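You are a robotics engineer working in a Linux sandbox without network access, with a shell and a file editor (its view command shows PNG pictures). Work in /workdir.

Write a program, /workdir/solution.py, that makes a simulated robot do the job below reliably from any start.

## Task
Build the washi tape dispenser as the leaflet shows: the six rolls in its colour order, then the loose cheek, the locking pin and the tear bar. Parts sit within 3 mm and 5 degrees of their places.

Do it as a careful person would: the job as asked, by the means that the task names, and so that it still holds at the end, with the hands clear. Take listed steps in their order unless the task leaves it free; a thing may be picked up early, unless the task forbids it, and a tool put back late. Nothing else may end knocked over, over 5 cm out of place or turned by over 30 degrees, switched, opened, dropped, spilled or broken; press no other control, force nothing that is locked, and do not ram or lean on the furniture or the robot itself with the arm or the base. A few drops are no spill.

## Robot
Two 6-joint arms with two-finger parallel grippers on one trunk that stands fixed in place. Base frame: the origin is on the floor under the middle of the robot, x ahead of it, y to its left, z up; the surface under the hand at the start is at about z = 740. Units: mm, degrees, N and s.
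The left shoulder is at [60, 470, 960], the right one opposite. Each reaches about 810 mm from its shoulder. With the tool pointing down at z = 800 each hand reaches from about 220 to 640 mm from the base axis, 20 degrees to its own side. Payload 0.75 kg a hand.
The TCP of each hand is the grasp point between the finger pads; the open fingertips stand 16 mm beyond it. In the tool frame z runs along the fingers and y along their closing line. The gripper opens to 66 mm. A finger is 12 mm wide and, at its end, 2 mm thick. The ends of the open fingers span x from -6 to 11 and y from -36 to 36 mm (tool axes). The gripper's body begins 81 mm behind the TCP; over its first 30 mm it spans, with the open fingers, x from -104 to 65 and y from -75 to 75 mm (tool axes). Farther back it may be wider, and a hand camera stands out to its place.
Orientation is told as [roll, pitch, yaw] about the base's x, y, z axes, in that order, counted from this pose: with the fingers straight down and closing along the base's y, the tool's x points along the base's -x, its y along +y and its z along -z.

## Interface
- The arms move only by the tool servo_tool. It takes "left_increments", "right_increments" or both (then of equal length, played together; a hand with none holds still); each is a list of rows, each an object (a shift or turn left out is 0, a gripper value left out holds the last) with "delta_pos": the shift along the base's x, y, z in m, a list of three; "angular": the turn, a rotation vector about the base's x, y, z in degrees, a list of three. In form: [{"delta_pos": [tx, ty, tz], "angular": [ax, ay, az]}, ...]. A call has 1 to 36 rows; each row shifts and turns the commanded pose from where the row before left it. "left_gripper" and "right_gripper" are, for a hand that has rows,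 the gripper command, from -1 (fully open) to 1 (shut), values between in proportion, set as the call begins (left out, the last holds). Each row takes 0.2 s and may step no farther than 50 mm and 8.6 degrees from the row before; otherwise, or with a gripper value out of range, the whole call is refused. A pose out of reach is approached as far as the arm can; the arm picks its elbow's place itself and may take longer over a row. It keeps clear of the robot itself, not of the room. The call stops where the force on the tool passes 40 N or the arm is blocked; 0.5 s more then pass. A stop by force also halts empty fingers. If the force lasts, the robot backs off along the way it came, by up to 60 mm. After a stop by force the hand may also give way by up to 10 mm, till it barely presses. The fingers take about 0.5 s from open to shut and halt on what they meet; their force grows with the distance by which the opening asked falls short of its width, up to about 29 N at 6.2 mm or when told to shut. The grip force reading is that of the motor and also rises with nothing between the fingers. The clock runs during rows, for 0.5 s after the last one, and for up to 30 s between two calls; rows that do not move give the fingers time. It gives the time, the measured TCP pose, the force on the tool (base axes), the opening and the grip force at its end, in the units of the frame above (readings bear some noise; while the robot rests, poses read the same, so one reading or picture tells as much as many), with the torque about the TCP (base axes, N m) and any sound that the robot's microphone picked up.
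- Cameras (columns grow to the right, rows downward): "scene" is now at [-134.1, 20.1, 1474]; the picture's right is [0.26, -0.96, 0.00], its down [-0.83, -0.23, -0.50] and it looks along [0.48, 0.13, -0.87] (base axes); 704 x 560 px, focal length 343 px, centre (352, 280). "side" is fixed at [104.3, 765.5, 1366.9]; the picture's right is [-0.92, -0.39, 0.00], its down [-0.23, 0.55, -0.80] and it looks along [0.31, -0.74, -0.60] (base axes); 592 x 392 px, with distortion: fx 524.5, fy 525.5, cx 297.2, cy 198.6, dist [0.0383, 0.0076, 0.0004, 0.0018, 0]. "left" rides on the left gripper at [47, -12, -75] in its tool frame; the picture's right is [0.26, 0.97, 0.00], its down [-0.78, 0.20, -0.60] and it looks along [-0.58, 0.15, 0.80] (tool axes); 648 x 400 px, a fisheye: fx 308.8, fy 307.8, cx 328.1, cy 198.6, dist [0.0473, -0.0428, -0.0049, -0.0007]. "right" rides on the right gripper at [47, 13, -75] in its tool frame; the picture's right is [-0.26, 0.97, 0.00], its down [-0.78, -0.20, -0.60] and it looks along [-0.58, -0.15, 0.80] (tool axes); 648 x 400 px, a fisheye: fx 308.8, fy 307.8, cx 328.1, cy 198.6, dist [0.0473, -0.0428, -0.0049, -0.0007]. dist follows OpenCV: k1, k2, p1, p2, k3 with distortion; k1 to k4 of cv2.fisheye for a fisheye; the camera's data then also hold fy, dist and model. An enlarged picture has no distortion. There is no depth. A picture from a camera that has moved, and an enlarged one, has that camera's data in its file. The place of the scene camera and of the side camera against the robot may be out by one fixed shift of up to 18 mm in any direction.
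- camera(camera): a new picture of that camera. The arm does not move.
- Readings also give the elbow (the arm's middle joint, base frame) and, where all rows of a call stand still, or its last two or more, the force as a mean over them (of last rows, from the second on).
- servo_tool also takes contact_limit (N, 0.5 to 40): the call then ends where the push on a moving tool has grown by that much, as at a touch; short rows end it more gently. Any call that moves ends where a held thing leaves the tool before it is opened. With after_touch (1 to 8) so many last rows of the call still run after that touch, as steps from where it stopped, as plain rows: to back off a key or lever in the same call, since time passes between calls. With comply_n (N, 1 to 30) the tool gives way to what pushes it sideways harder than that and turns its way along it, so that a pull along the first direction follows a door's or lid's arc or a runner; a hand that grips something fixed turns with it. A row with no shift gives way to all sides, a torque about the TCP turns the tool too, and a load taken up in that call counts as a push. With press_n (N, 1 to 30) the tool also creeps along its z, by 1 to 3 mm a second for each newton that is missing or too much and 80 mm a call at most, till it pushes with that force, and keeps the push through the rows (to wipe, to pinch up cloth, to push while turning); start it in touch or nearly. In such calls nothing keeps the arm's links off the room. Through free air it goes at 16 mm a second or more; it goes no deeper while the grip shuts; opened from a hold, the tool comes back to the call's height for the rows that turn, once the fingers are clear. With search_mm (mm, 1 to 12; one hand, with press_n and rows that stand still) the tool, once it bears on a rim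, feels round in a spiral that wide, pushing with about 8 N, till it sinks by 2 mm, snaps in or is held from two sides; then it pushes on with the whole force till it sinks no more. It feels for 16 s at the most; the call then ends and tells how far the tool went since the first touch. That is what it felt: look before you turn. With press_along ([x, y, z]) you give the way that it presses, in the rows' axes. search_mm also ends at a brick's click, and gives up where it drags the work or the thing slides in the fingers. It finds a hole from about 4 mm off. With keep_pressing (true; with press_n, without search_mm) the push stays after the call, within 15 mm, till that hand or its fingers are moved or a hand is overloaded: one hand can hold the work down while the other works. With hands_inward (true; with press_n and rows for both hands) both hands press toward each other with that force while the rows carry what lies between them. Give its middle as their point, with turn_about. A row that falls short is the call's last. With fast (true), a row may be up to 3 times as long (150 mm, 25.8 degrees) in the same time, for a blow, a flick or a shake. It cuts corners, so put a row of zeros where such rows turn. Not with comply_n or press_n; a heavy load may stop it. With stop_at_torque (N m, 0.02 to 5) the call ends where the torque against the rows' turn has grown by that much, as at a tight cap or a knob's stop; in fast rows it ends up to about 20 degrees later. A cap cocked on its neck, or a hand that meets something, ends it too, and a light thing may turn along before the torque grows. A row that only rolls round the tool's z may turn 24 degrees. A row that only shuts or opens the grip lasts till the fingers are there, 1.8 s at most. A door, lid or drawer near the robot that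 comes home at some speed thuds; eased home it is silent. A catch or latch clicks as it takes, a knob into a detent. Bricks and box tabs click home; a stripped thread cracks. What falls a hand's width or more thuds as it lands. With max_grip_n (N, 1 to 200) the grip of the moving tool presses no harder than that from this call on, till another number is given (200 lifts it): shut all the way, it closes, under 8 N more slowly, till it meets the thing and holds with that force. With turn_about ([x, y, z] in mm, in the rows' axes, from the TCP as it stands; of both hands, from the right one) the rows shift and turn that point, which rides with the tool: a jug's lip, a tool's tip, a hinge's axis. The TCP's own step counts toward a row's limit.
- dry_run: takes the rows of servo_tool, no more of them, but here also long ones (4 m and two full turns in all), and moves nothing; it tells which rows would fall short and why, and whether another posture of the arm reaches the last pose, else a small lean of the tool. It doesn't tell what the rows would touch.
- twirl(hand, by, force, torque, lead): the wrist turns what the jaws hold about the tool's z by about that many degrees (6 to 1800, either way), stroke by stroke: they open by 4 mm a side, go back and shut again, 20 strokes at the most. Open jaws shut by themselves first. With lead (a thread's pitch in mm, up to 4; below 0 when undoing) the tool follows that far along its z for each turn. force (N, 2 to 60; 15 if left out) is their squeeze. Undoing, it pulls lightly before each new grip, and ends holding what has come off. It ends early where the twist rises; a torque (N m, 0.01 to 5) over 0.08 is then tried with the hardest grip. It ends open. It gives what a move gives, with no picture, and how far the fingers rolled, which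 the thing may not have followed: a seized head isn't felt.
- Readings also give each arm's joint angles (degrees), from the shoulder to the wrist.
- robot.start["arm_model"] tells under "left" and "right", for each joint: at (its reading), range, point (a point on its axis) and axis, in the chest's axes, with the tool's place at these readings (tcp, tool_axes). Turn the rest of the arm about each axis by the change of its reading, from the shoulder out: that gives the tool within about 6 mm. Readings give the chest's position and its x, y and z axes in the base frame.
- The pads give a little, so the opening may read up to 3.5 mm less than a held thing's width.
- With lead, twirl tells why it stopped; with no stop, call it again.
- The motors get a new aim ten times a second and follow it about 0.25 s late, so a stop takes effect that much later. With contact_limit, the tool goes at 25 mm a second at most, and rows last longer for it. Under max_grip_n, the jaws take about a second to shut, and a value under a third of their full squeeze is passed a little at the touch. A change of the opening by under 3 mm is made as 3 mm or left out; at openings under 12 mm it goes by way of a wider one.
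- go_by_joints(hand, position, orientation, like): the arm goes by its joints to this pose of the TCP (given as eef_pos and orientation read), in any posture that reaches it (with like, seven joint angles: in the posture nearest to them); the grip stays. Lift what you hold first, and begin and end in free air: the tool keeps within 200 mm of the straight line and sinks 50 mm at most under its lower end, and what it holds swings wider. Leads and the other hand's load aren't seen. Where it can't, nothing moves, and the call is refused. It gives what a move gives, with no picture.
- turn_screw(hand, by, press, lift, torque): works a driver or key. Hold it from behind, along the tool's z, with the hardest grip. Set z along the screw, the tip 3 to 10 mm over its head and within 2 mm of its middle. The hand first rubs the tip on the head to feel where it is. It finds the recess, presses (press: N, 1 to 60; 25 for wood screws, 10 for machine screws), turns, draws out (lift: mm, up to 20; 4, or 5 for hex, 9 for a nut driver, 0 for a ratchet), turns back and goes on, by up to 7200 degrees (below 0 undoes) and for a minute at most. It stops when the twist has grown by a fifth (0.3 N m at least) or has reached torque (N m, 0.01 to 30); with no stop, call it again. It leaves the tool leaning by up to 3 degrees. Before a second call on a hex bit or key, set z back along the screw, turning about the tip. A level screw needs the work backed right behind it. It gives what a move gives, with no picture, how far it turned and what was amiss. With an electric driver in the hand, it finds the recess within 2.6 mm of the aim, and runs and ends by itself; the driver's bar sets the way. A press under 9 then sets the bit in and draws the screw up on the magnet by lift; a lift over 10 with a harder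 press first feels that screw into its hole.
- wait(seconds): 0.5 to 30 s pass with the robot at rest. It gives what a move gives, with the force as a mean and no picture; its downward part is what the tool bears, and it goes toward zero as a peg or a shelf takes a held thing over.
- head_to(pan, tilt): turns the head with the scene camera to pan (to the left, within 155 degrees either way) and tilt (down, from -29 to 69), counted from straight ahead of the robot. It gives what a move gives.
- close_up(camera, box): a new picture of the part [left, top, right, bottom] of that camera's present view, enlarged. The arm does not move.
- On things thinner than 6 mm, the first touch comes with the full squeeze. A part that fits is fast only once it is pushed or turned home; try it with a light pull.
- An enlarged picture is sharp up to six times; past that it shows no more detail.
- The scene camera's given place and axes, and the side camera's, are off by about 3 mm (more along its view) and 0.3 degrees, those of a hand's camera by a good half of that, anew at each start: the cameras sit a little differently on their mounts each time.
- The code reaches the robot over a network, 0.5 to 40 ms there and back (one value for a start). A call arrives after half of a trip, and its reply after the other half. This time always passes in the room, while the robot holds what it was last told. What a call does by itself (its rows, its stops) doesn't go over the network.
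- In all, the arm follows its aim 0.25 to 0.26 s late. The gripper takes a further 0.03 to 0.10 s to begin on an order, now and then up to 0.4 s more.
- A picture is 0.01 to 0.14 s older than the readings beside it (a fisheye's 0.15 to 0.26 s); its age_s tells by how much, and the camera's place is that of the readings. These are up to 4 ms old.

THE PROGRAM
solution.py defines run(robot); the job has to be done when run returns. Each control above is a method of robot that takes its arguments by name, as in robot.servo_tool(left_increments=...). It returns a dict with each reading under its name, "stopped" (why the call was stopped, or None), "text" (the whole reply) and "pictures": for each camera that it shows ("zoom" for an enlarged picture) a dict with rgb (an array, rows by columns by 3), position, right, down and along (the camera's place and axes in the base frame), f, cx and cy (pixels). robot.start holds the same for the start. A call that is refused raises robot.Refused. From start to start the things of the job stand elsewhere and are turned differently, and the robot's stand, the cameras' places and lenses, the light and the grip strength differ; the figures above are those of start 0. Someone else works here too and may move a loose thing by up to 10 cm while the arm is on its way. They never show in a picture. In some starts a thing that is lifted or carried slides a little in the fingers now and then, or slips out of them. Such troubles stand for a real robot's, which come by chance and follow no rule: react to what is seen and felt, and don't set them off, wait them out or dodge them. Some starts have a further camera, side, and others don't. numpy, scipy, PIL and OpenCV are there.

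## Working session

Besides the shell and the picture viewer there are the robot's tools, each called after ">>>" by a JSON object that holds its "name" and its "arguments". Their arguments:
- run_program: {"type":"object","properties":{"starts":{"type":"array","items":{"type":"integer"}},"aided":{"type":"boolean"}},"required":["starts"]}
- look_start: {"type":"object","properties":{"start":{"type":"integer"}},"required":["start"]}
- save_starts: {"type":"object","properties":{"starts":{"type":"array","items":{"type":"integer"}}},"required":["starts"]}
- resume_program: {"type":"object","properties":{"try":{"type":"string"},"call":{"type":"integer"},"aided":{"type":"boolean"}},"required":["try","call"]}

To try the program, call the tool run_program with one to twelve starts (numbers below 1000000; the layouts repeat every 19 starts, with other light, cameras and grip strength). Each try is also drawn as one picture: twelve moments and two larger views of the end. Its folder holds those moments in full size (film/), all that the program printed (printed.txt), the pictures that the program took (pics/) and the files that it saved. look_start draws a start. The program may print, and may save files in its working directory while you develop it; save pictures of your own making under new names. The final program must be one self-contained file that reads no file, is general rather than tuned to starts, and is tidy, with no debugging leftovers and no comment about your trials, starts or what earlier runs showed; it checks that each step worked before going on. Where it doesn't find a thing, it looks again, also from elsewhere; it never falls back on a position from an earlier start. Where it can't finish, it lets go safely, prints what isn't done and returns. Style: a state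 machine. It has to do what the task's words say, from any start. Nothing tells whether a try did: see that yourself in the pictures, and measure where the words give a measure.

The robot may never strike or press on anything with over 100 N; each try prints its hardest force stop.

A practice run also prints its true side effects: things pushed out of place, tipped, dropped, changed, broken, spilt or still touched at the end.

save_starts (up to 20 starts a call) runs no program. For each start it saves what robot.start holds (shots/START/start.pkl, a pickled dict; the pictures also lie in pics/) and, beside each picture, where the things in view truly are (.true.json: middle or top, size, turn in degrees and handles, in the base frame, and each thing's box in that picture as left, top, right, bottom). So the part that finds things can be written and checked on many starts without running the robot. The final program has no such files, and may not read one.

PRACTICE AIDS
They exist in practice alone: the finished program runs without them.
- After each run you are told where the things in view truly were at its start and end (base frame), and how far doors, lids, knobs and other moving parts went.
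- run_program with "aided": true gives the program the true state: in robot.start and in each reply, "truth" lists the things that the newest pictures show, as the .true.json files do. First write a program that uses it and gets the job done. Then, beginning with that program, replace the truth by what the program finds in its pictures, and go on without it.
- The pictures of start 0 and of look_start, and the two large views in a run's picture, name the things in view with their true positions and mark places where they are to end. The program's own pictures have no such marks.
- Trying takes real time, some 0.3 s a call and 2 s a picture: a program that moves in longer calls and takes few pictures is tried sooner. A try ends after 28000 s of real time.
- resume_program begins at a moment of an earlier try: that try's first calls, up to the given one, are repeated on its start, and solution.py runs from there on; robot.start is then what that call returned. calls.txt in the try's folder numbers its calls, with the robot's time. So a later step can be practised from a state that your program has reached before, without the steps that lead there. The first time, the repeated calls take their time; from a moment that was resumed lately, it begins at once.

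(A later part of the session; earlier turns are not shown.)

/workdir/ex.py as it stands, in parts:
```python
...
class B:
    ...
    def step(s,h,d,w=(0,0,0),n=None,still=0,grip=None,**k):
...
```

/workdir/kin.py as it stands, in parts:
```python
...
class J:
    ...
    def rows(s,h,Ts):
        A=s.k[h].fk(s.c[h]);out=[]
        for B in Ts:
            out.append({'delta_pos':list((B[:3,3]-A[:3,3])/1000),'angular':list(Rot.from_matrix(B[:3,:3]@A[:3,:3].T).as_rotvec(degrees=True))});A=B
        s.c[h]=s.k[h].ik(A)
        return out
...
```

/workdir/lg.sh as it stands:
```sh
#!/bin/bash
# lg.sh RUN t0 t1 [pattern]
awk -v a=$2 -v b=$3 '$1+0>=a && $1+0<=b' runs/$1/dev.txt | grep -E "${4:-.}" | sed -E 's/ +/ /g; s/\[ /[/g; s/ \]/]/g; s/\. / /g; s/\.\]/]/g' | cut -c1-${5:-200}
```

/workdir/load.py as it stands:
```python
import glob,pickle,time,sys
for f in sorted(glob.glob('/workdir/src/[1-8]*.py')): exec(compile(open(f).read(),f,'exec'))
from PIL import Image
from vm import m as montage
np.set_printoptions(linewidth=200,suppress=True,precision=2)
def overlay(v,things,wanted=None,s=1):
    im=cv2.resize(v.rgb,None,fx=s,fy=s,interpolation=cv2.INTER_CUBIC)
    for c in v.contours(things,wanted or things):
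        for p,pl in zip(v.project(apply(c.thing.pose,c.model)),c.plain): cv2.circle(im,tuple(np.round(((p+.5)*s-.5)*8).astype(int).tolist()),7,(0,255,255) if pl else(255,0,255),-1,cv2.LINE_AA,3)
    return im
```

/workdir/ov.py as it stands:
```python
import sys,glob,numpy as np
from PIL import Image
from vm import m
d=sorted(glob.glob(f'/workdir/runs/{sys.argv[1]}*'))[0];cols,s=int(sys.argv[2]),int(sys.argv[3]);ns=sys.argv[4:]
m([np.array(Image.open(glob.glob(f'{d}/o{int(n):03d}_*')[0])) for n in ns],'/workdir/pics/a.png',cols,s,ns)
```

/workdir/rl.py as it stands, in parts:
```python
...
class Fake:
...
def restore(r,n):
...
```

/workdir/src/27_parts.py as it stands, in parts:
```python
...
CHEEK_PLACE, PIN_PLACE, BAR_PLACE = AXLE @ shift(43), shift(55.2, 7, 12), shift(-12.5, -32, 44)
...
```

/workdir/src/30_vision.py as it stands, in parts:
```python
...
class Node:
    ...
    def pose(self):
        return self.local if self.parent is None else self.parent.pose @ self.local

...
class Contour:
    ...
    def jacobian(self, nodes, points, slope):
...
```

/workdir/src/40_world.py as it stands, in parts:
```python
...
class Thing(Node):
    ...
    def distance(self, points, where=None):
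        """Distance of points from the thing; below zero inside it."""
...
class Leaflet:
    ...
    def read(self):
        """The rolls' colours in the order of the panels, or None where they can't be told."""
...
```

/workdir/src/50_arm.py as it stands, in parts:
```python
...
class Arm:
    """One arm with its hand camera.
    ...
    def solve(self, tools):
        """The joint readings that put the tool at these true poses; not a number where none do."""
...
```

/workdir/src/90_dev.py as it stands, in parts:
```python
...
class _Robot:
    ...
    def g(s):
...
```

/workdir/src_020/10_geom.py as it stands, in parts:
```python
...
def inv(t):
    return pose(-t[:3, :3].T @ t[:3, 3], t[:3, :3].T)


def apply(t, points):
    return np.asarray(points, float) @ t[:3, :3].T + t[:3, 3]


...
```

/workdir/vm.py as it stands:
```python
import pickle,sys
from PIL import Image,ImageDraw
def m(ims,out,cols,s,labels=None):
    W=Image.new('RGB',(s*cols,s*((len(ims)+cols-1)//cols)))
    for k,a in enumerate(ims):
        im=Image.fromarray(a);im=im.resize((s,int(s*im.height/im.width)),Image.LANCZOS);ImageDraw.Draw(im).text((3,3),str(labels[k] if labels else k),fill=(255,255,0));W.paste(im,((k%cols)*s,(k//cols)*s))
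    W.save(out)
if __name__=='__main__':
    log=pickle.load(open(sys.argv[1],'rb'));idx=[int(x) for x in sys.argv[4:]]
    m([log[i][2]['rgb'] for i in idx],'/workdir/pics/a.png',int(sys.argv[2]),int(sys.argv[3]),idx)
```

View /workdir/pics/a.png

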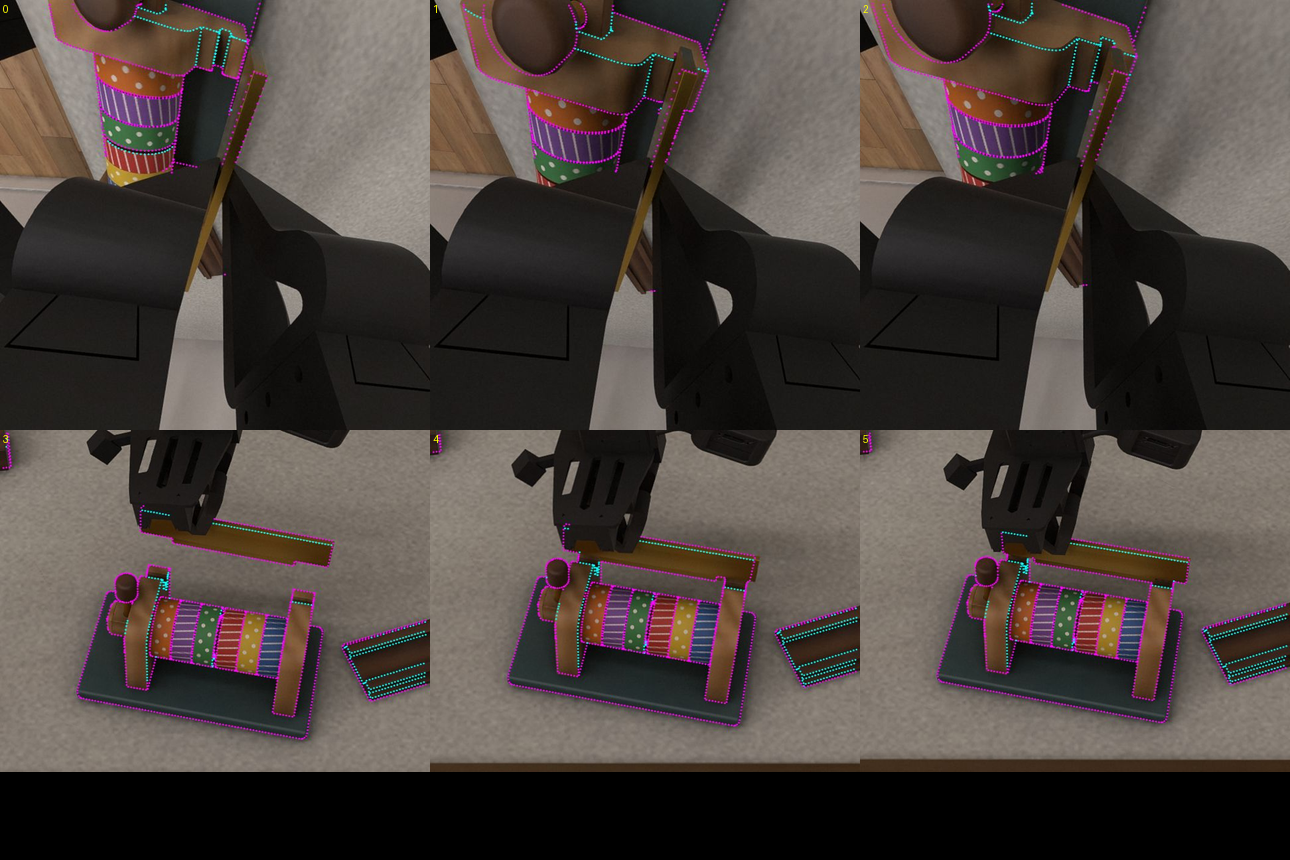

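```bash
cd /workdir; for s in 38 41 42 45 47 55 56; do echo "--- $s"; grep -B4 TROUBLE runs/022_start$s/dev.txt | grep -vE '==|^--' | sed -E 's/ +/ /g; s/\[ /[/g; s/ \]/]/g; s/\. / /g; s/\.\]/]/g' | cut -c1-150; done; grep inspect runs/022_start54/dev.txt | tail -5 | sed -E 's/ +/ /g; s/\[ /[/g; s/ \]/]/g; s/\. / /g; s/\.\]/]/g; s/ roll//g'
```

```text
--- 38
 757.6 look 70 c535 | tea 0.67/535 || grip tool [-0 0.4 0.3 -0.2 -0.1 0] w 40.2
 770.4 feel True 11 [-0.3 0.2 0.4 0.2 0.1 0] F [-6.0, 3.0, 0.6]
 777.3 feel False 5 [-0.8 -0 -11.3 0 0.3 0] F [-0.2, 0.0, -0.3]
 778.5 feel True 1 [-0.9 0.4 -0.2 0.1 0.2 0] F [0.2, 0.2, 7.7]
 778.5 TROUBLE Trouble('the tear bar does not come free')
 813.3 look 74 c575 | tea 0.67/530 || grip tool [-0.3 0.1 -0.2 -0.1 -0 0.1] w 40.3
 823.9 feel True 9 [-1.7 0.7 -2.3 -0 0 0] F [6.7, -2.7, -2.2]
 830.9 feel False 5 [-1.8 0.2 -11.1 -0 0 0] F [2.8, -1.5, -1.9]
 832.0 feel True 1 [-0.4 0.4 0.2 -0 -0.1 0] F [-4.9, 3.0, 2.2]
 832.0 TROUBLE Trouble('the tear bar does not come free')
--- 41
 15.2 inspect 2
 44.0 travel left 45 miss [-0.8 3.5 -0.6 0.3 -0 0] lead [0.5 -1.8 -15.2 0.1 -0.4 0.2]
 44.0 look 3 c28 | sta 0.94/1355 || grip tool [0 0 0 0 0 0] w 56.2
 44.0 TROUBLE Trouble('the stand is not where it was')
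 985.2 travel left 25 miss [-1.1 0.4 2.4 0.7 -0.1 -0.2] lead [2.2 -2.2 -16.3 -0.4 -0.4 0.1]
 985.2 look 85 c695 | tea 0.54/350 || grip tool [-1.2 1.1 -0.7 -0.2 0.3 -0.1] w 40.2
 988.7 look 86 c698 | tea 0.38/309 || grip tool [0 0 0 0 0 0] w 40.2
 988.7 TROUBLE Trouble('the tear bar is not where it was')
--- 42
 164.4 feel True 12 [-0.1 -0.7 0.2 -0 0 -0.1] F [3.6, 9.6, 2.3]
 164.4 look 12 c114 | sta 0.71/376 | blu 0.78/422 || grip [0 0.2 -0.1 0 1.1 -0.1] tool [6.9 -0.5 5.2 2 -0.1 -3.3] at [48.2 -1.2 61.4] [-15.3 -0.1 -5.4
 176.2 feel False 10 [-0.4 -2.4 -2.8 -1.1 -0.1 0.3] F [1.8, 4.7, -1.1]
 176.2 look 13 c125 | sta 0.30/149 || grip [0 0 0 0 0 0] tool [0 0 0 0 0 0] at [44.5 6.6 53.3] [-16.4 1 0.5] w 42.1
 176.2 TROUBLE Trouble('the stand is not where it was')
 689.0 look 60 c502 | ora 0.92/806 || grip tool [0.4 -0.3 -0.2 -0 -0.3 0] w 62.3
 705.1 feel True 14 [-0.5 -0.9 -0.8 -0.1 0.3 -0.1] F [0.8, 0.7, 1.1]
 712.0 feel False 5 [-2.9 -1.9 -10.7 0.1 0.1 0.1] F [3.1, 2.1, 0.0]
 713.2 feel True 1 [-1.8 -1 0.7 0.1 0 0.1] F [-2.5, -1.7, 3.7]
 713.2 TROUBLE Trouble('the orange roll does not come free')
 884.3 travel left 34 miss [-1.5 1.5 2.4 0.4 -0.5 0.2] lead [2 -4 -14.7 -0.2 -0.1 0]
 884.3 look 75 c638 | che 0.96/527 || grip tool [-0.6 0.1 1 0.1 0.4 0.2] w 50.4
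 887.5 look 76 c641 | che 0.97/673 || grip tool [0.1 -0.2 -0.1 -0.1 -0.1 -0.1] w 50.4
 896.5 feel False 8 [1 3.8 8.7 0.3 0 -0.4] F [0.9, -1.0, -1.0]
 896.5 TROUBLE Trouble('the fingers are held up at the cheek')
--- 45
 44.7 travel left 42 miss [-1.7 3.3 -0.4 0.6 0 -0.2] lead [2.9 -3.4 -14 -0.1 -0.5 0.2]
 44.7 look 3 c22 | sta 0.98/1390 || grip tool [6.9 -28.5 2 -4.3 1.7 2.7] w 56.0
 51.0 look 4 c27 | sta 0.37/615 || grip tool [0 0 0 0 0 0] w 57.4
 51.0 TROUBLE Trouble('the stand is not where it was')
--- 47
 99.5 look 6 c64 | blu 0.85/611 || grip tool [8.7 13.5 4.9 -3.5 -2.2 3.4] w 61.9
 102.7 travel right 5 miss [-1.6 -2.2 -0.3 -0.1 0 0.1] lead [4 3.5 -15.8 -0.5 0.1 -0.5]
 103.8 look 7 c67 | blu 0.83/811 || grip tool [-3.2 -1 0.7 -0.6 0.2 0.1] w 61.9
 114.2 feel False 9 [-0.3 3.6 6 0.4 -0.1 0.2] F [1.8, 2.4, -1.0]
 114.2 TROUBLE Trouble('the fingers are held up at the blue roll')
 140.9 travel right 31 miss [-1.2 -1.2 1.7 -1.3 -0.2 -0.1] lead [2.6 1.6 -16.6 0.3 -0.2 -0.2]
 140.9 look 10 c92 | blu 0.84/524 || grip tool [-1.9 -14.5 -3.7 -2.7 -0.9 -1] w 61.9
 143.5 look 11 c94 | blu 0.82/776 || grip tool [-2.1 -1.4 -0.7 -0.5 0.3 -0.2] w 61.9
 158.4 feel False 13 [4.2 -2.7 10.7 -0.2 -0.4 -0.2] F [2.0, 2.4, -1.5]
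 158.4 TROUBLE Trouble('the fingers are held up at the blue roll')
 383.3 look 32 c272 | red 0.92/735 || grip tool [0.5 0.3 0.6 -0.1 0.4 0.1] w 61.6
 391.5 feel True 7 [-0.6 -0.5 -0.4 -0.1 0 0.1] F [0.7, -1.2, 1.6]
 398.4 feel False 5 [-3 1.3 -8.1 0.2 0.2 0] F [-0.7, -0.3, -1.0]
 399.5 feel True 1 [0.6 0.2 0.4 0.1 -0 0.1] F [-2.6, 1.8, 2.4]
 399.5 TROUBLE Trouble('the red roll does not come free')
--- 55
 41.3 travel left 38 miss [-0.9 4.3 1.4 0.3 -0.3 0.3] lead [1.2 -3.4 -14.8 -0.1 -0.2 0]
 41.3 look 3 c27 | sta 0.97/1583 || grip tool [2.6 -0.8 0 -0.3 2.3 -1] w 56.1
 45.0 look 4 c30 | sta 0.15/267 || grip tool [0 0 0 0 0 0] w 56.1
 45.0 TROUBLE Trouble('the stand is not where it was')
--- 56
 684.8 travel right 44 miss [-0.9 -2.9 2.9 -0.8 -1.3 0] lead [1.6 3.3 -14.9 0.1 0.5 0.1]
 684.8 look 59 c475 | che 0.95/555 || grip tool [2.7 0.3 1 0.7 -0.3 -0.1] w 50.1
 688.0 look 60 c478 | che 0.97/698 || grip tool [-0 -0.1 -0.5 0 0.1 0] w 50.1
 697.4 feel False 8 [1.9 1.6 12.2 0 -0.1 0.3] F [1.0, 0.5, -1.0]
 697.4 TROUBLE Trouble('the fingers are held up at the cheek')
 625.4 inspect 52 blue [-0.5 0 -0] yellow [-1.2 0 -0] red [-1.7 0 -0] green [-1.1 -0 0] purple [-0.5 -0 0]
 706.5 inspect 60 blue [-0.5 0 -0] yellow [-1.2 0 -0] red [-1.7 0 -0] green [-1.1 0 -0] purple [-0.5 0 -0] orange [0.1 -0 0]
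 801.5 inspect 69 blue [-0.4 0 0] yellow [-1.1 0 -0] red [-1.7 0 -0] green [-2 -0 -0] purple [-2.3 0 -0] orange [-2.5 0 -0] OFF cheek [0.1 0.1 -0]
 922.6 inspect 81 blue [-0.5 -0 0] yellow [-1.2 -0 -0] red [-1.8 0 -0] green [-2.3 -0 0] purple [-2.8 0 -0] OFF orange [-3.1 0 -0] OFF cheek [0.2 0 -0] pin [-0.3 -0.5 0]
1040.2 inspect 94 blue [-0.6 0 -0] yellow [-1.3 0 -0] red [-1.9 0 -0] green [-2.4 -0 0] purple [-2.9 0 -0] OFF orange [-3.2 0 -0] OFF cheek [0.8 0 -0] pin [-0.3 -0.4 0] tear bar [-0.1 0.1 0]
```

```bash
cd /workdir; for s in 38 40 41 42 45 47 50 52 54 55 56; do echo -n "$s: "; grep inspect runs/022_start$s/dev.txt | grep 'orange' | python3 -c "
import sys,re
out=[]
for l in sys.stdin:
    v=re.findall(r'(\w+)(?: roll| bar)? \[ *(-?[\d.]+)',l);out.append('%.1f,%.1f'%(float(v[4][1]),float(v[5][1]))+'/'+v[-1][0][:3])
print(*out, ' || ', ' '.join(x[1] for x in v))"; done; ./lg.sh 022_start54 706 802 'look|plan|feel' 200
```

```text
38: 0.4,-0.0/ora 0.5,-0.1/che 0.4,-0.1/pin 0.5,-0.1/pin 0.5,-0.1/pin 0.5,-0.0/tea  ||  -0.1 -0.5 0.5 0.9 0.5 -0. 0. 0.1 1.1
40: 0.4,-0.1/ora 0.5,-0.1/che 0.5,-0.1/pin 0.5,-0.2/tea  ||  0.2 -0.5 -0.6 0.4 0.5 -0.2 -0.4 0.3 0.4
41: 0.7,0.4/ora 0.6,0.0/che 0.7,0.0/pin 0.7,0.0/pin 0.7,0.1/tea  ||  0. -0.6 -1.3 1.5 0.7 0.1 -0. -0.2 1.7
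42: 0.3,0.9/ora 0.3,0.9/ora 0.3,0.9/ora 0.3,0.3/che 0.3,0.3/pin 0.2,0.3/tea  ||  -0.4 -0.7 -1.2 0.5 0.2 0.3 0.8 1. -1.3
45: -0.4,0.4/ora -0.4,0.4/ora -0.5,0.3/che -0.5,0.1/pin -0.5,0.1/tea  ||  -0.5 -0.4 0.4 -0.2 -0.5 0.1 -0.7 -0.4 -0.3
47: -0.4,0.3/ora -0.4,0.2/che -0.4,0.1/pin -0.4,0.1/tea -0.5,0.1/tea  ||  -0.4 -1.1 -1.7 -1.1 -0.5 0.1 0.6 -0. -0.7
50: -0.8,-0.0/ora -0.8,-0.2/che -0.8,-0.2/pin -0.8,-0.2/tea  ||  -0.5 -1.1 -1.9 -0.3 -0.8 -0.2 0.3 -0.8 -0.3
52: 0.4,1.2/ora 0.5,-0.1/che 0.4,-0.3/pin 0.4,-0.3/pin 0.4,-0.3/pin 0.4,-0.3/pin 0.4,-0.3/pin 0.4,-0.3/pin 0.4,-0.3/pin 0.4,-0.3/pin 0.5,-0.3/pin  ||  -0.2 -1. -1.6 -1.1 0.5 -0.3 0. 0.3
54: -0.5,0.1/ora -2.3,-2.5/che -2.8,-3.1/pin -2.9,-3.2/tea  ||  -0.6 -1.3 -1.9 -2.4 -2.9 -3.2 0.8 -0.3 -0.1
55: -0.1,-0.7/ora -0.2,-0.8/ora -0.2,-0.8/che -0.2,-0.8/pin -0.2,-0.9/tea  ||  -0.8 -1.5 -0.6 -1.2 -0.2 -0.9 -0.5 -0.2 -0.5
56: -0.5,0.2/ora -0.5,0.2/ora -0.5,0.1/che -0.5,0.1/pin -0.5,0.1/tea  ||  -0.6 -0.3 -0.9 0.1 -0.5 0.1 -0. 0.5 -0.7
 706.5 plan right 7.2 stand [42 7 56.3] lean 16 17 cpu 0.2
 718.5 look 61 c525 | che 0.96/726 || grip tool [2.7 -0.5 1.1 0.5 0.5 0.2] w 50.5
 721.6 look 62 c528 | che 0.90/579 || grip tool [-0.2 0.1 0.6 -0.2 -0.3 -0.1] w 50.5
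 736.5 feel True 13 [-1.2 -0.6 -1.7 -0.1 0.2 -0.1] F [1.5, 0.9, 1.9]
 741.4 feel True 3 [0.7 -0.2 -0 -0.2 -0.1 0.1] F [2.3, 0.6, -1.4]
 750.2 look 63 c548 | sta 0.95/335 | che 0.82/585 || grip [0.1 3 -0.1 0 0.1 0.2] tool [-0.7 2.3 0.5 0.2 0.1 -0.1] at [92.4 7.5 61.9] [-0.9 2.5 0] w 15.5
 758.7 feel True 7 [1.2 -0 2 0.1 -0.4 -0] F [-1.0, -2.4, -0.2]
 758.7 look 64 c556 | sta 0.96/352 | che 0.80/503 || grip [0 0.2 -0.2 -0 -0.4 -0.1] tool [0.3 -0.1 -0 -0 -0 -0] at [83.2 5.6 59] [0.1 -0.2 0] w 15.5
 763.9 feel True 4 [-0.1 -0.8 0.5 -0.1 -0 0.1] F [-5.0, -9.5, 0.2]
 763.9 look 65 c561 | sta 0.96/362 | che 0.84/511 || grip [-0.2 0.1 -0.1 0 -0.7 0.1] tool [0.3 0.6 0.1 0.1 -0.1 -0] at [82.8 6.9 57.7] [0.6 -0.1 0] w 15.5
 771.2 feel True 6 [-0 -0.3 1.1 0.1 -0.2 -0.1] F [0.9, -0.1, 2.8]
 771.2 look 66 c568 | sta 0.97/412 | che 0.85/477 || grip [0.3 -0.3 -0 0 0 -0.1] tool [0 -0.1 0.1 -0 -0 -0] at [67.9 6.6 57.4] [-0.1 -0.2 -0] w 15.5
 775.3 feel True 3 [0.4 -0.3 1 -0.2 -0.1 0] F [5.2, 9.0, -1.9]
 775.3 look 67 c572 | sta 0.92/482 | che 0.83/394 || grip [0 -0.2 -0 0 -0 0] tool [0.2 0.4 0.1 -0.3 0.3 -0] at [50.6 6.4 57.4] [-0 0.5 -0] w 15.5
 780.6 feel True 4 [0.9 0.3 0.4 0.1 -0.3 0.1] F [6.1, 7.1, 10.0]
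 780.6 look 68 c577 | sta 0.91/501 | che 0.73/366 || grip [-0.1 0.2 -0.1 -0 -0.5 -0] tool [0.1 -0.2 0.3 0 -0.1 -0] at [42.3 6.2 57.2] [0.2 -0.3 -0] w 15.5
 788.7 feel True 4 [0.4 -0.1 -0.7 -0.1 -0.1 0.2] F [3.9, 6.7, -2.2]
 801.5 plan left 0.4 stand [55.2 7 14] lean 13 14 cpu 0.2
```

```bash
cd /workdir; python3 ov.py 022_start54 3 430 68 60 69; python3 - <<'E'
exec(open('/workdir/rl.py').read())
job,arm,t=restore('022_start54',68)
p=arm.held;g=inv(p.pose)@arm.tool.pose
print('tool in part',g[:3,3],'z',g[:3,2],'y',g[:3,1],'x',g[:3,0])
for o in (15.5,22,28):
    finger=arm.PAD+(0,o/2,0);pts=apply(job.stand.pose@CHEEK_PLACE@g,np.vstack([finger,finger*(1,-1,1)]))
    print(o,job.rolls['orange'].distance(pts).min())
E
```

```text
tool in part [  2.85 -37.71  -1.79] z [-0.   -0.3  -0.96] y [-1. -0.  0.] x [ 0.   -0.96  0.3 ]
15.5 1.5227076449926962
22 1.5034007571056769
28 1.5088752997546493
```

View /workdir/pics/a.png

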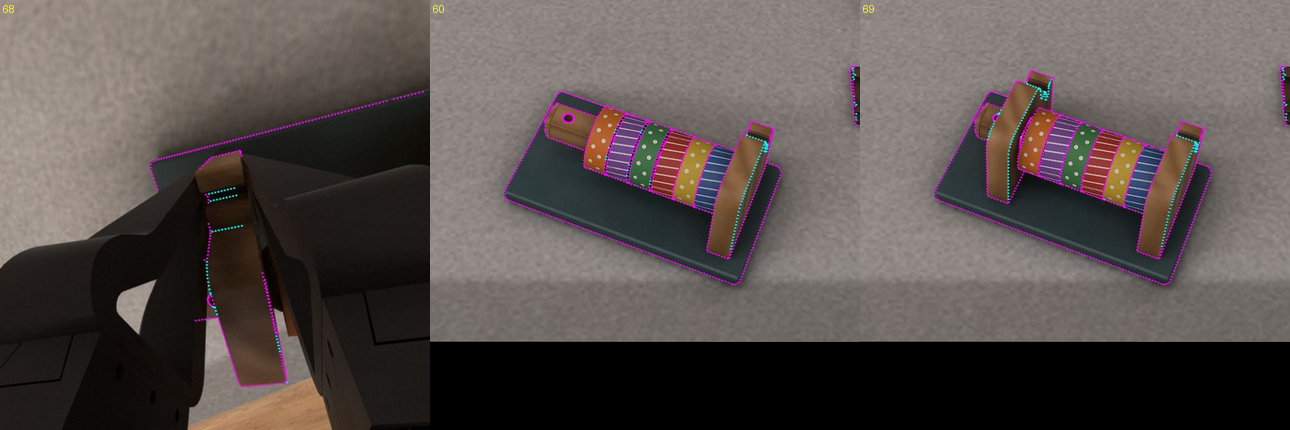

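```bash
cd /workdir; ./lg.sh 022_start42 120 180 'look|plan' 200; python3 ov.py 022_start42 3 430 11 12 13; cat mv.py | head -20; python3 - <<'E'
import pickle,numpy as np
np.set_printoptions(linewidth=200,suppress=True,precision=1)
for s,a,b in ((47,104,114.5),(47,144,158.5),(56,688.5,697.5),(38,758,777.5)):
    print(s)
    for m in pickle.load(open(f'/workdir/runs/022_start{s}/moves.pkl','rb')):
        if a<m[1]<b: print('%.1f'%m[1],'lead',m[5][:3],'miss',m[-1][:3],'F',m[-2], 'q',m[4][1:3])
E
```

```text
 132.1 look 8 c83 | sta 0.87/640 | blu 0.90/755 || grip [-2 0.5 -0.2 0 -0.3 0.2] tool [-3.6 1.1 2.2 1 -2.1 -0.3] at [88.5 9.9 102.6] [-18 -2 -1] w 42.1
 138.7 look 9 c89 | sta 0.84/671 || grip [-0.1 -0.1 0.6 0 0.2 0.1] tool [-0.5 -0.4 0.5 0 -0.9 -0.3] at [82.6 6.8 55.8] [-16.7 -0.1 -0.2] w 42.1
 144.5 look 10 c95 | sta 0.89/664 || grip [-0 -0.3 0.1 0 -0.1 -0] tool [-0.2 -0.3 -0.4 0.1 0 -0.1] at [78.6 4.4 64.4] [-16.6 -0.4 -0.4] w 42.1
 150.3 look 11 c101 | sta 0.87/637 | blu 0.92/532 || grip [-0.1 0.1 -0.1 0 -1.5 -0.1] tool [3.6 1.4 0.2 0.1 -0.1 -0.9] at [76.2 3 64.2] [-16.5 -1.9 -1.6] w 42.1
 164.4 look 12 c114 | sta 0.71/376 | blu 0.78/422 || grip [0 0.2 -0.1 0 1.1 -0.1] tool [6.9 -0.5 5.2 2 -0.1 -3.3] at [48.2 -1.2 61.4] [-15.3 -0.1 -5.4] w 41.9
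 176.2 look 13 c125 | sta 0.30/149 || grip [0 0 0 0 0 0] tool [0 0 0 0 0 0] at [44.5 6.6 53.3] [-16.4 1 0.5] w 42.1
import sys,glob,pickle,numpy as np
np.set_printoptions(linewidth=220,suppress=True,precision=2)
M=pickle.load(open(sorted(glob.glob(f'/workdir/runs/{sys.argv[1]}*'))[0]+'/moves.pkl','rb'))
for name,t,q0,goal,q,lead,prev,_,n,a,held,F,miss in M:
    if float(sys.argv[2])<=t<=float(sys.argv[3]): print('%.0f'%t,n,'step',goal-q0,'qmiss',q-goal,'miss',miss[:3].round(1),'lead',lead[:3].round(1),'F',np.round(F).astype(int))
47
105.4 lead [  3.8   3.3 -16. ] miss [-1.6 -1.2 -0.3] F [0.6, 0.1, 1.5] q [ 25.5 111.9]
106.5 lead [  4.3   3.6 -15.9] miss [-0.1  1.   0.7] F [-2.1, -3.3, 2.6] q [ 26.3 111.6]
107.7 lead [  4.4   3.3 -16.1] miss [-0.2 -1.1 -0.3] F [-0.1, 0.8, 2.2] q [ 26.9 111.9]
108.8 lead [  4.4   3.7 -16. ] miss [ 0.4 -1.1 -0. ] F [-0.7, -1.4, 1.6] q [ 27.6 112. ]
109.9 lead [  4.3   4.  -16. ] miss [-0.2 -3.1 -2.2] F [-1.0, -2.8, 1.0] q [ 28.4 112.4]
111.0 lead [  4.4   4.8 -15.4] miss [2.3 1.1 1.9] F [-0.2, -0.8, -4.2] q [ 28.1 111.8]
112.2 lead [  3.7   4.5 -15.9] miss [-1.  -1.9 -1.3] F [0.3, 1.1, 1.4] q [ 28.4 112.3]
113.3 lead [  4.    5.1 -15.6] miss [0.6 2.  1. ] F [-0.2, -0.3, -2.2] q [ 28.2 111.7]
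47
145.1 lead [  2.1   1.8 -16.8] miss [-2.8 -2.7 -1. ] F [1.4, 0.3, 2.3] q [ 24.1 114.9]
146.2 lead [  2.8   2.5 -16.5] miss [-0.7 -0.4 -0.1] F [-3.8, -2.5, -0.1] q [ 24.3 114.1]
147.4 lead [  3.    2.6 -16.5] miss [-2.6 -1.5 -0.8] F [0.6, -0.6, 2.3] q [ 25.  114.4]
148.5 lead [  3.8   3.  -16.2] miss [2.2 1.5 1.5] F [1.0, 0.4, -2.8] q [ 24.9 113.9]
149.6 lead [  3.1   2.5 -16.7] miss [-2.6 -2.1 -1.8] F [1.6, 0.5, 2.9] q [ 24.9 114.8]
150.7 lead [  3.8   3.1 -16.2] miss [0.4 0.3 0.6] F [-2.7, -0.5, -1.7] q [ 24.9 114.2]
151.8 lead [  3.7   3.  -16.3] miss [-2.3 -1.   0.2] F [1.8, 0.3, 1.6] q [ 25.4 114.7]
153.0 lead [  4.4   3.3 -16.4] miss [1.7 0.3 0.3] F [-3.5, -1.5, 0.8] q [ 25.6 114.2]
154.1 lead [  3.9   3.2 -16.5] miss [-1.9 -0.8 -1.3] F [-0.5, -1.2, 2.6] q [ 26.4 114.6]
155.2 lead [  4.5   3.4 -16.1] miss [2.5 1.7 1.6] F [-0.5, 0.1, -2.7] q [ 26.2 114.1]
156.3 lead [  3.8   3.  -16.6] miss [-2.6 -1.7 -1.5] F [-0.4, 0.0, 1.6] q [ 26.3 114.8]
157.5 lead [  4.5   3.4 -16.1] miss [2.1 0.2 1.1] F [0.6, -0.7, -2.6] q [ 26.2 114.2]
56
689.5 lead [  3.8   4.2 -13.9] miss [-0.8  0.4 -1.3] F [1.1, 0.9, 1.7] q [40.1 78.2]
690.7 lead [  4.    4.  -13.5] miss [-1.2 -0.4 -0. ] F [1.6, 0.2, 1.8] q [40.3 78.6]
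691.9 lead [  4.4   4.1 -13.5] miss [-1.3 -0.1 -0.3] F [1.4, 0.7, 2.2] q [40.5 79.4]
693.0 lead [  4.8   4.2 -13.4] miss [-1.9 -0.7 -2.1] F [-1.5, -1.3, 2.4] q [41.2 79.7]
694.2 lead [  5.3   4.4 -12.8] miss [1.9 0.7 2.6] F [3.3, 1.5, -2.7] q [40.8 79.2]
695.3 lead [  4.8   4.2 -13.5] miss [-3.1 -0.4 -2.2] F [-1.0, -1.3, 0.3] q [40.9 80.2]
696.5 lead [  5.6   4.2 -13. ] miss [0.3 1.4 2.1] F [-5.5, -2.4, 0.6] q [40.9 79.3]
38
759.2 lead [  3.1  -2.2 -15.2] miss [-2.3  0.7 -3.2] F [-4.0, 1.5, 1.2] q [41.1 74.7]
760.3 lead [  3.7  -2.4 -14.4] miss [ 1.1 -1.2  1.5] F [1.2, -0.7, -1.9] q [41.2 73.5]
761.4 lead [  3.4  -2.  -14.9] miss [-1.5  0.3 -1.4] F [6.2, -3.2, -1.3] q [41.  74.5]
762.5 lead [  3.8  -2.1 -14.5] miss [ 1.  -1.1  3. ] F [-3.0, 0.5, 2.2] q [41.  74.6]
763.7 lead [  3.5  -1.8 -15.3] miss [ 0.6 -0.4  1. ] F [-4.6, 2.6, 0.7] q [41.3 74.6]
764.8 lead [  3.3  -1.7 -15.6] miss [ 1.3 -0.8  2.4] F [0.9, -0.2, 2.6] q [41.7 74.6]
765.9 lead [  3.   -1.4 -16.3] miss [-0.4  0.1 -0.2] F [-5.1, 2.7, 0.8] q [42.1 74.4]
767.0 lead [  3.1  -1.5 -16.2] miss [-1.3  1.  -1. ] F [0.1, -1.3, 1.7] q [42.5 74.9]
768.2 lead [  3.5  -1.8 -16. ] miss [ 0.2 -1.   0.8] F [-2.5, 1.3, 0.6] q [43.  74.7]
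769.3 lead [  3.4  -1.5 -16.2] miss [-1.4  1.7 -1.3] F [0.7, -0.1, 1.4] q [43.4 75.5]
770.4 lead [  3.8  -2.  -15.8] miss [-0.3  0.2  0.4] F [-6.0, 3.0, 0.6] q [43.6 74.8]
773.0 lead [  3.9  -2.1 -15.9] miss [ 0.  -0.3 -2.3] F [2.5, -1.8, -3.6] q [43.4 74.5]
774.2 lead [  3.9  -2.  -15.2] miss [-0.8  0.7 -3. ] F [6.0, -3.4, -3.9] q [43.4 74.8]
775.3 lead [  4.2  -2.2 -14.4] miss [-0.8  0.5 -2.7] F [3.4, -1.0, -3.6] q [43.4 74.7]
776.4 lead [  4.4  -2.3 -13.6] miss [-0.8  0.3 -2.4] F [1.1, -0.1, -4.1] q [43.3 74.8]
```

View /workdir/pics/a.png

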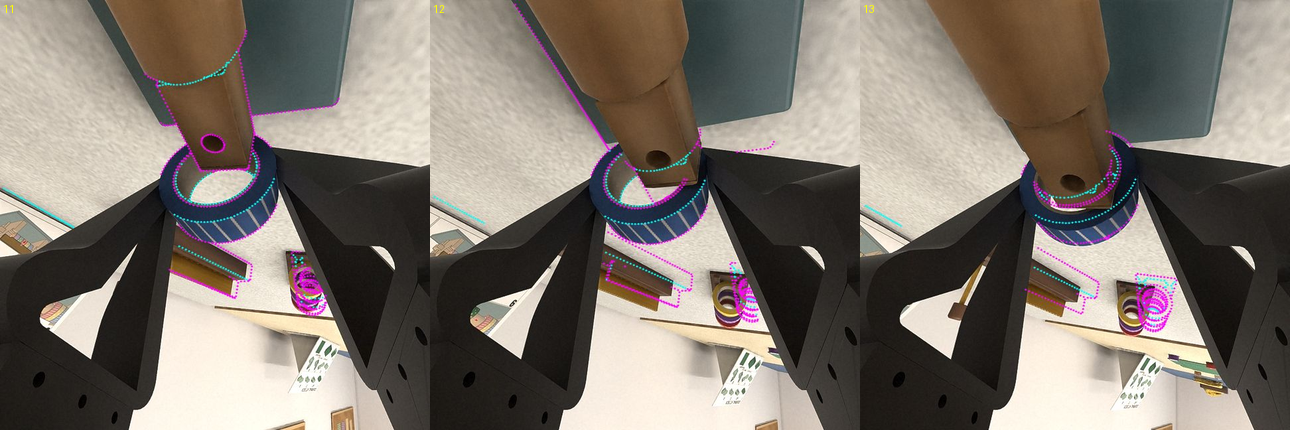

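```bash
cd /workdir; cat > m7.py <<'E'
exec(open('/workdir/rl.py').read())
np.set_printoptions(linewidth=200,suppress=True,precision=2)
A={n:Arm(Fake(0),n) for n in('left','right')}
for d in sorted(glob.glob(f'runs/{sys.argv[1]}_*')):
    M=pickle.load(open(d+'/moves.pkl','rb'))
    for name,arm in A.items():
        prev=None;S=[[] for _ in range(6)];ms=[]
        for nm,t,q0,goal,q,lead,pv,_,n,a,held,F,miss in M:
            if nm!=name: continue
            if n>1: prev=None;continue
            way=np.sign(goal-q0)*(np.abs(goal-q0)>arm.STILL);r=q-goal-np.linalg.solve(arm.jacobian(q),lead);ms.append(np.linalg.norm(miss[:3]))
            if prev is not None and t-prev[2]<3:
                for j in range(6):
                    if abs(way[j]-prev[1][j])==2: S[j].append((r[j]-prev[0][j])/(way[j]-prev[1][j]))
            prev=r,way,t
        print(d[-7:],name[0],np.array([np.median(s) for s in S]),'n',len(S[1]),'sd',np.array([np.std(s) for s in S[:3]]),'miss %.2f %.2f'%(np.median(ms),np.percentile(ms,90)))
E
python3 m7.py 022; python3 mv.py 022_start42 139 145
```

```text
start38 l [ 0.03 -0.02  0.24  0.06  0.11  0.05] n 42 sd [0.04 0.12 0.15] miss 1.35 2.93
start38 r [0.04 0.01 0.1  0.07 0.12 0.08] n 12 sd [0.05 0.07 0.13] miss 1.12 2.21
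start40 l [ 0.01 -0.02  0.19  0.09  0.12  0.12] n 36 sd [0.03 0.11 0.19] miss 1.28 3.11
start40 r [ 0.   -0.04  0.18  0.04  0.07 -0.  ] n 10 sd [0.02 0.09 0.15] miss 1.30 3.51
start41 l [-0.01 -0.02  0.15  0.04  0.06  0.01] n 30 sd [0.03 0.14 0.22] miss 1.18 2.71
start41 r [ 0.01 -0.01  0.16  0.05  0.12  0.03] n 15 sd [0.13 0.08 0.17] miss 1.24 3.52
start42 l [ 0.04 -0.02  0.19  0.05  0.1   0.08] n 41 sd [0.05 0.16 0.2 ] miss 1.41 3.33
start42 r [ 0.01 -0.03  0.19  0.07  0.17  0.06] n 36 sd [0.03 0.16 0.23] miss 1.71 3.67
start43 l [ 0.02 -0.06  0.22  0.11  0.07  0.07] n 9 sd [0.11 0.08 0.19] miss 1.07 3.34
start43 r [0.01 0.02 0.27 0.1  0.15 0.23] n 10 sd [0.02 0.1  0.23] miss 1.06 2.44
start45 l [-0.01 -0.01  0.1   0.05  0.07  0.06] n 24 sd [0.13 0.1  0.12] miss 1.20 2.87
start45 r [-0.01 -0.    0.15  0.07  0.13  0.04] n 15 sd [0.05 0.11 0.22] miss 1.11 2.52
start47 l [0.   0.01 0.17 0.07 0.11 0.03] n 67 sd [0.05 0.1  0.18] miss 1.41 3.26
start47 r [0.01 0.03 0.19 0.08 0.06 0.01] n 25 sd [0.05 0.1  0.15] miss 1.31 3.22
start50 l [0.   0.   0.13 0.07 0.1  0.03] n 24 sd [0.05 0.1  0.17] miss 1.41 3.15
start50 r [ 0.05 -0.01  0.18  0.08  0.07  0.  ] n 24 sd [0.08 0.11 0.18] miss 1.40 2.92
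start52 l [ 0.01 -0.03  0.28  0.08  0.18  0.04] n 27 sd [0.03 0.09 0.28] miss 2.20 5.52
start52 r [ 0.   -0.02  0.18  0.09  0.07  0.08] n 41 sd [0.03 0.11 0.21] miss 1.44 3.41
start54 l [-0.02 -0.02  0.23  0.06  0.07  0.01] n 27 sd [0.03 0.08 0.17] miss 1.43 3.20
start54 r [ 0.01 -0.04  0.15  0.07  0.09 -0.01] n 26 sd [0.03 0.12 0.22] miss 1.33 2.99
start55 l [-0.01 -0.02  0.13  0.09  0.1   0.07] n 40 sd [0.06 0.13 0.19] miss 1.41 3.71
start55 r [ 0.02 -0.04  0.13  0.03  0.17 -0.02] n 15 sd [0.04 0.1  0.26] miss 1.37 3.55
start56 l [-0.01 -0.02  0.23  0.06  0.14  0.04] n 32 sd [0.03 0.1  0.18] miss 1.38 3.24
start56 r [-0.    0.    0.29  0.04  0.16  0.02] n 32 sd [0.06 0.12 0.19] miss 1.55 3.46
140 1 step [-0.13 -2.02  3.98 -0.17 -1.91  0.43] qmiss [-0.21  0.94 -1.35  0.24  0.72 -0.64] miss [ 2.6  0.2 -3.1] lead [  3.8   4.4 -14.4] F [ 5  8 -2]
141 1 step [ 0.23 -0.97  1.42 -0.31 -0.77  0.71] qmiss [-0.12  0.63 -0.84  0.01  0.66 -0.22] miss [ 1.5 -0.7 -2.6] lead [  3.2   4.3 -13.7] F [ 5 10 -2]
142 1 step [ 0.12 -0.63  0.85 -0.03 -0.67  0.23] qmiss [-0.1   0.06  0.29  0.15 -0.21 -0.1 ] miss [ 0.  -1.2 -2.4] lead [  2.8   4.5 -12.9] F [ 4  9 -2]
144 1 step [ 0.1  -0.07 -0.27 -0.16  0.19  0.12] qmiss [-0.05  0.09 -1.46  0.13  1.2  -0.14] miss [2.1 1.9 6.6] lead [  2.8   4.9 -12.2] F [-1 -2 -3]
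```

```bash
cd /workdir; cat > m8.py <<'E'
exec(open('/workdir/rl.py').read())
np.set_printoptions(linewidth=200,suppress=True,precision=2)
A={n:Arm(Fake(0),n) for n in('left','right')};rows=[];seq=0
for di,d in enumerate(sorted(glob.glob(f'runs/{sys.argv[1]}_*'))):
    M=pickle.load(open(d+'/moves.pkl','rb'))
    for name,arm in A.items():
        prev=None
        for nm,t,q0,goal,q,lead,pv,_,n,a,held,F,miss in M:
            if nm!=name: continue
            if n>1 or a[:1]!=(0.3,): prev=None;continue
            if prev is None or t-prev[0]>5: seq+=1;prev=t,np.zeros(6)
            way=np.sign(goal-q0)*(np.abs(goal-q0)>arm.STILL);r=q-goal-np.linalg.solve(arm.jacobian(q),lead)
            rows.append(np.r_[di,seq,goal-q0,way,prev[1],r,q,q-goal,held]);prev=t,way
R=np.array(rows);np.save('m8.npy',R);print(R.shape)
sq=R[:,1].astype(int);step,way,pw,r,q=(R[:,2+6*k:8+6*k] for k in range(5));cnt=np.bincount(sq)
dm=lambda x:x-(np.bincount(sq,x)/np.maximum(cnt,1))[sq]
ok=cnt[sq]>=8
for j in range(6):
    s=np.abs(step[:,j]);edges=[0.03,0.15,0.3,0.6,1.2,9];X=[]
    for rev in (0,1):
        for a,b in zip(edges,edges[1:]): X.append(way[:,j]*((s>=a)&(s<b)&((way[:,j]*pw[:,j]<0)==rev)))
    X=np.array([dm(x) for x in X]).T[ok];y=dm(r[:,j])[ok];w=np.ones(len(y))
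    for _ in range(5):
        c=np.linalg.lstsq(X*w[:,None],y*w,rcond=None)[0];e=y-X@c;w=1/np.sqrt(1+(e/0.4)**2)
    print(j,'cont',c[:5],'rev',c[5:],'sd %.2f -> %.2f'%(y.std(),e.std()))
E
python3 m8.py 022
```

```text
(5064, 39)
0 cont [-0.02 -0.05 -0.05 -0.05 -0.  ] rev [-0.   -0.04 -0.02 -0.06  0.  ] sd 0.08 -> 0.07
1 cont [-0.01 -0.12 -0.15 -0.13 -0.2 ] rev [ 0.03 -0.07 -0.07 -0.04 -0.12] sd 0.26 -> 0.23
2 cont [ 0.14  0.06 -0.07 -0.21 -0.32] rev [ 0.22  0.18  0.15 -0.03  0.06] sd 0.50 -> 0.48
3 cont [ 0.03 -0.   -0.04 -0.11 -0.1 ] rev [ 0.03  0.01 -0.03  0.09  0.31] sd 0.25 -> 0.25
4 cont [ 0.1   0.03  0.02 -0.03 -0.18] rev [0.11 0.08 0.03 0.04 0.07] sd 0.36 -> 0.35
5 cont [-0.01 -0.05 -0.09 -0.11 -0.08] rev [ 0.   -0.04 -0.05  0.06  0.36] sd 0.30 -> 0.29
```

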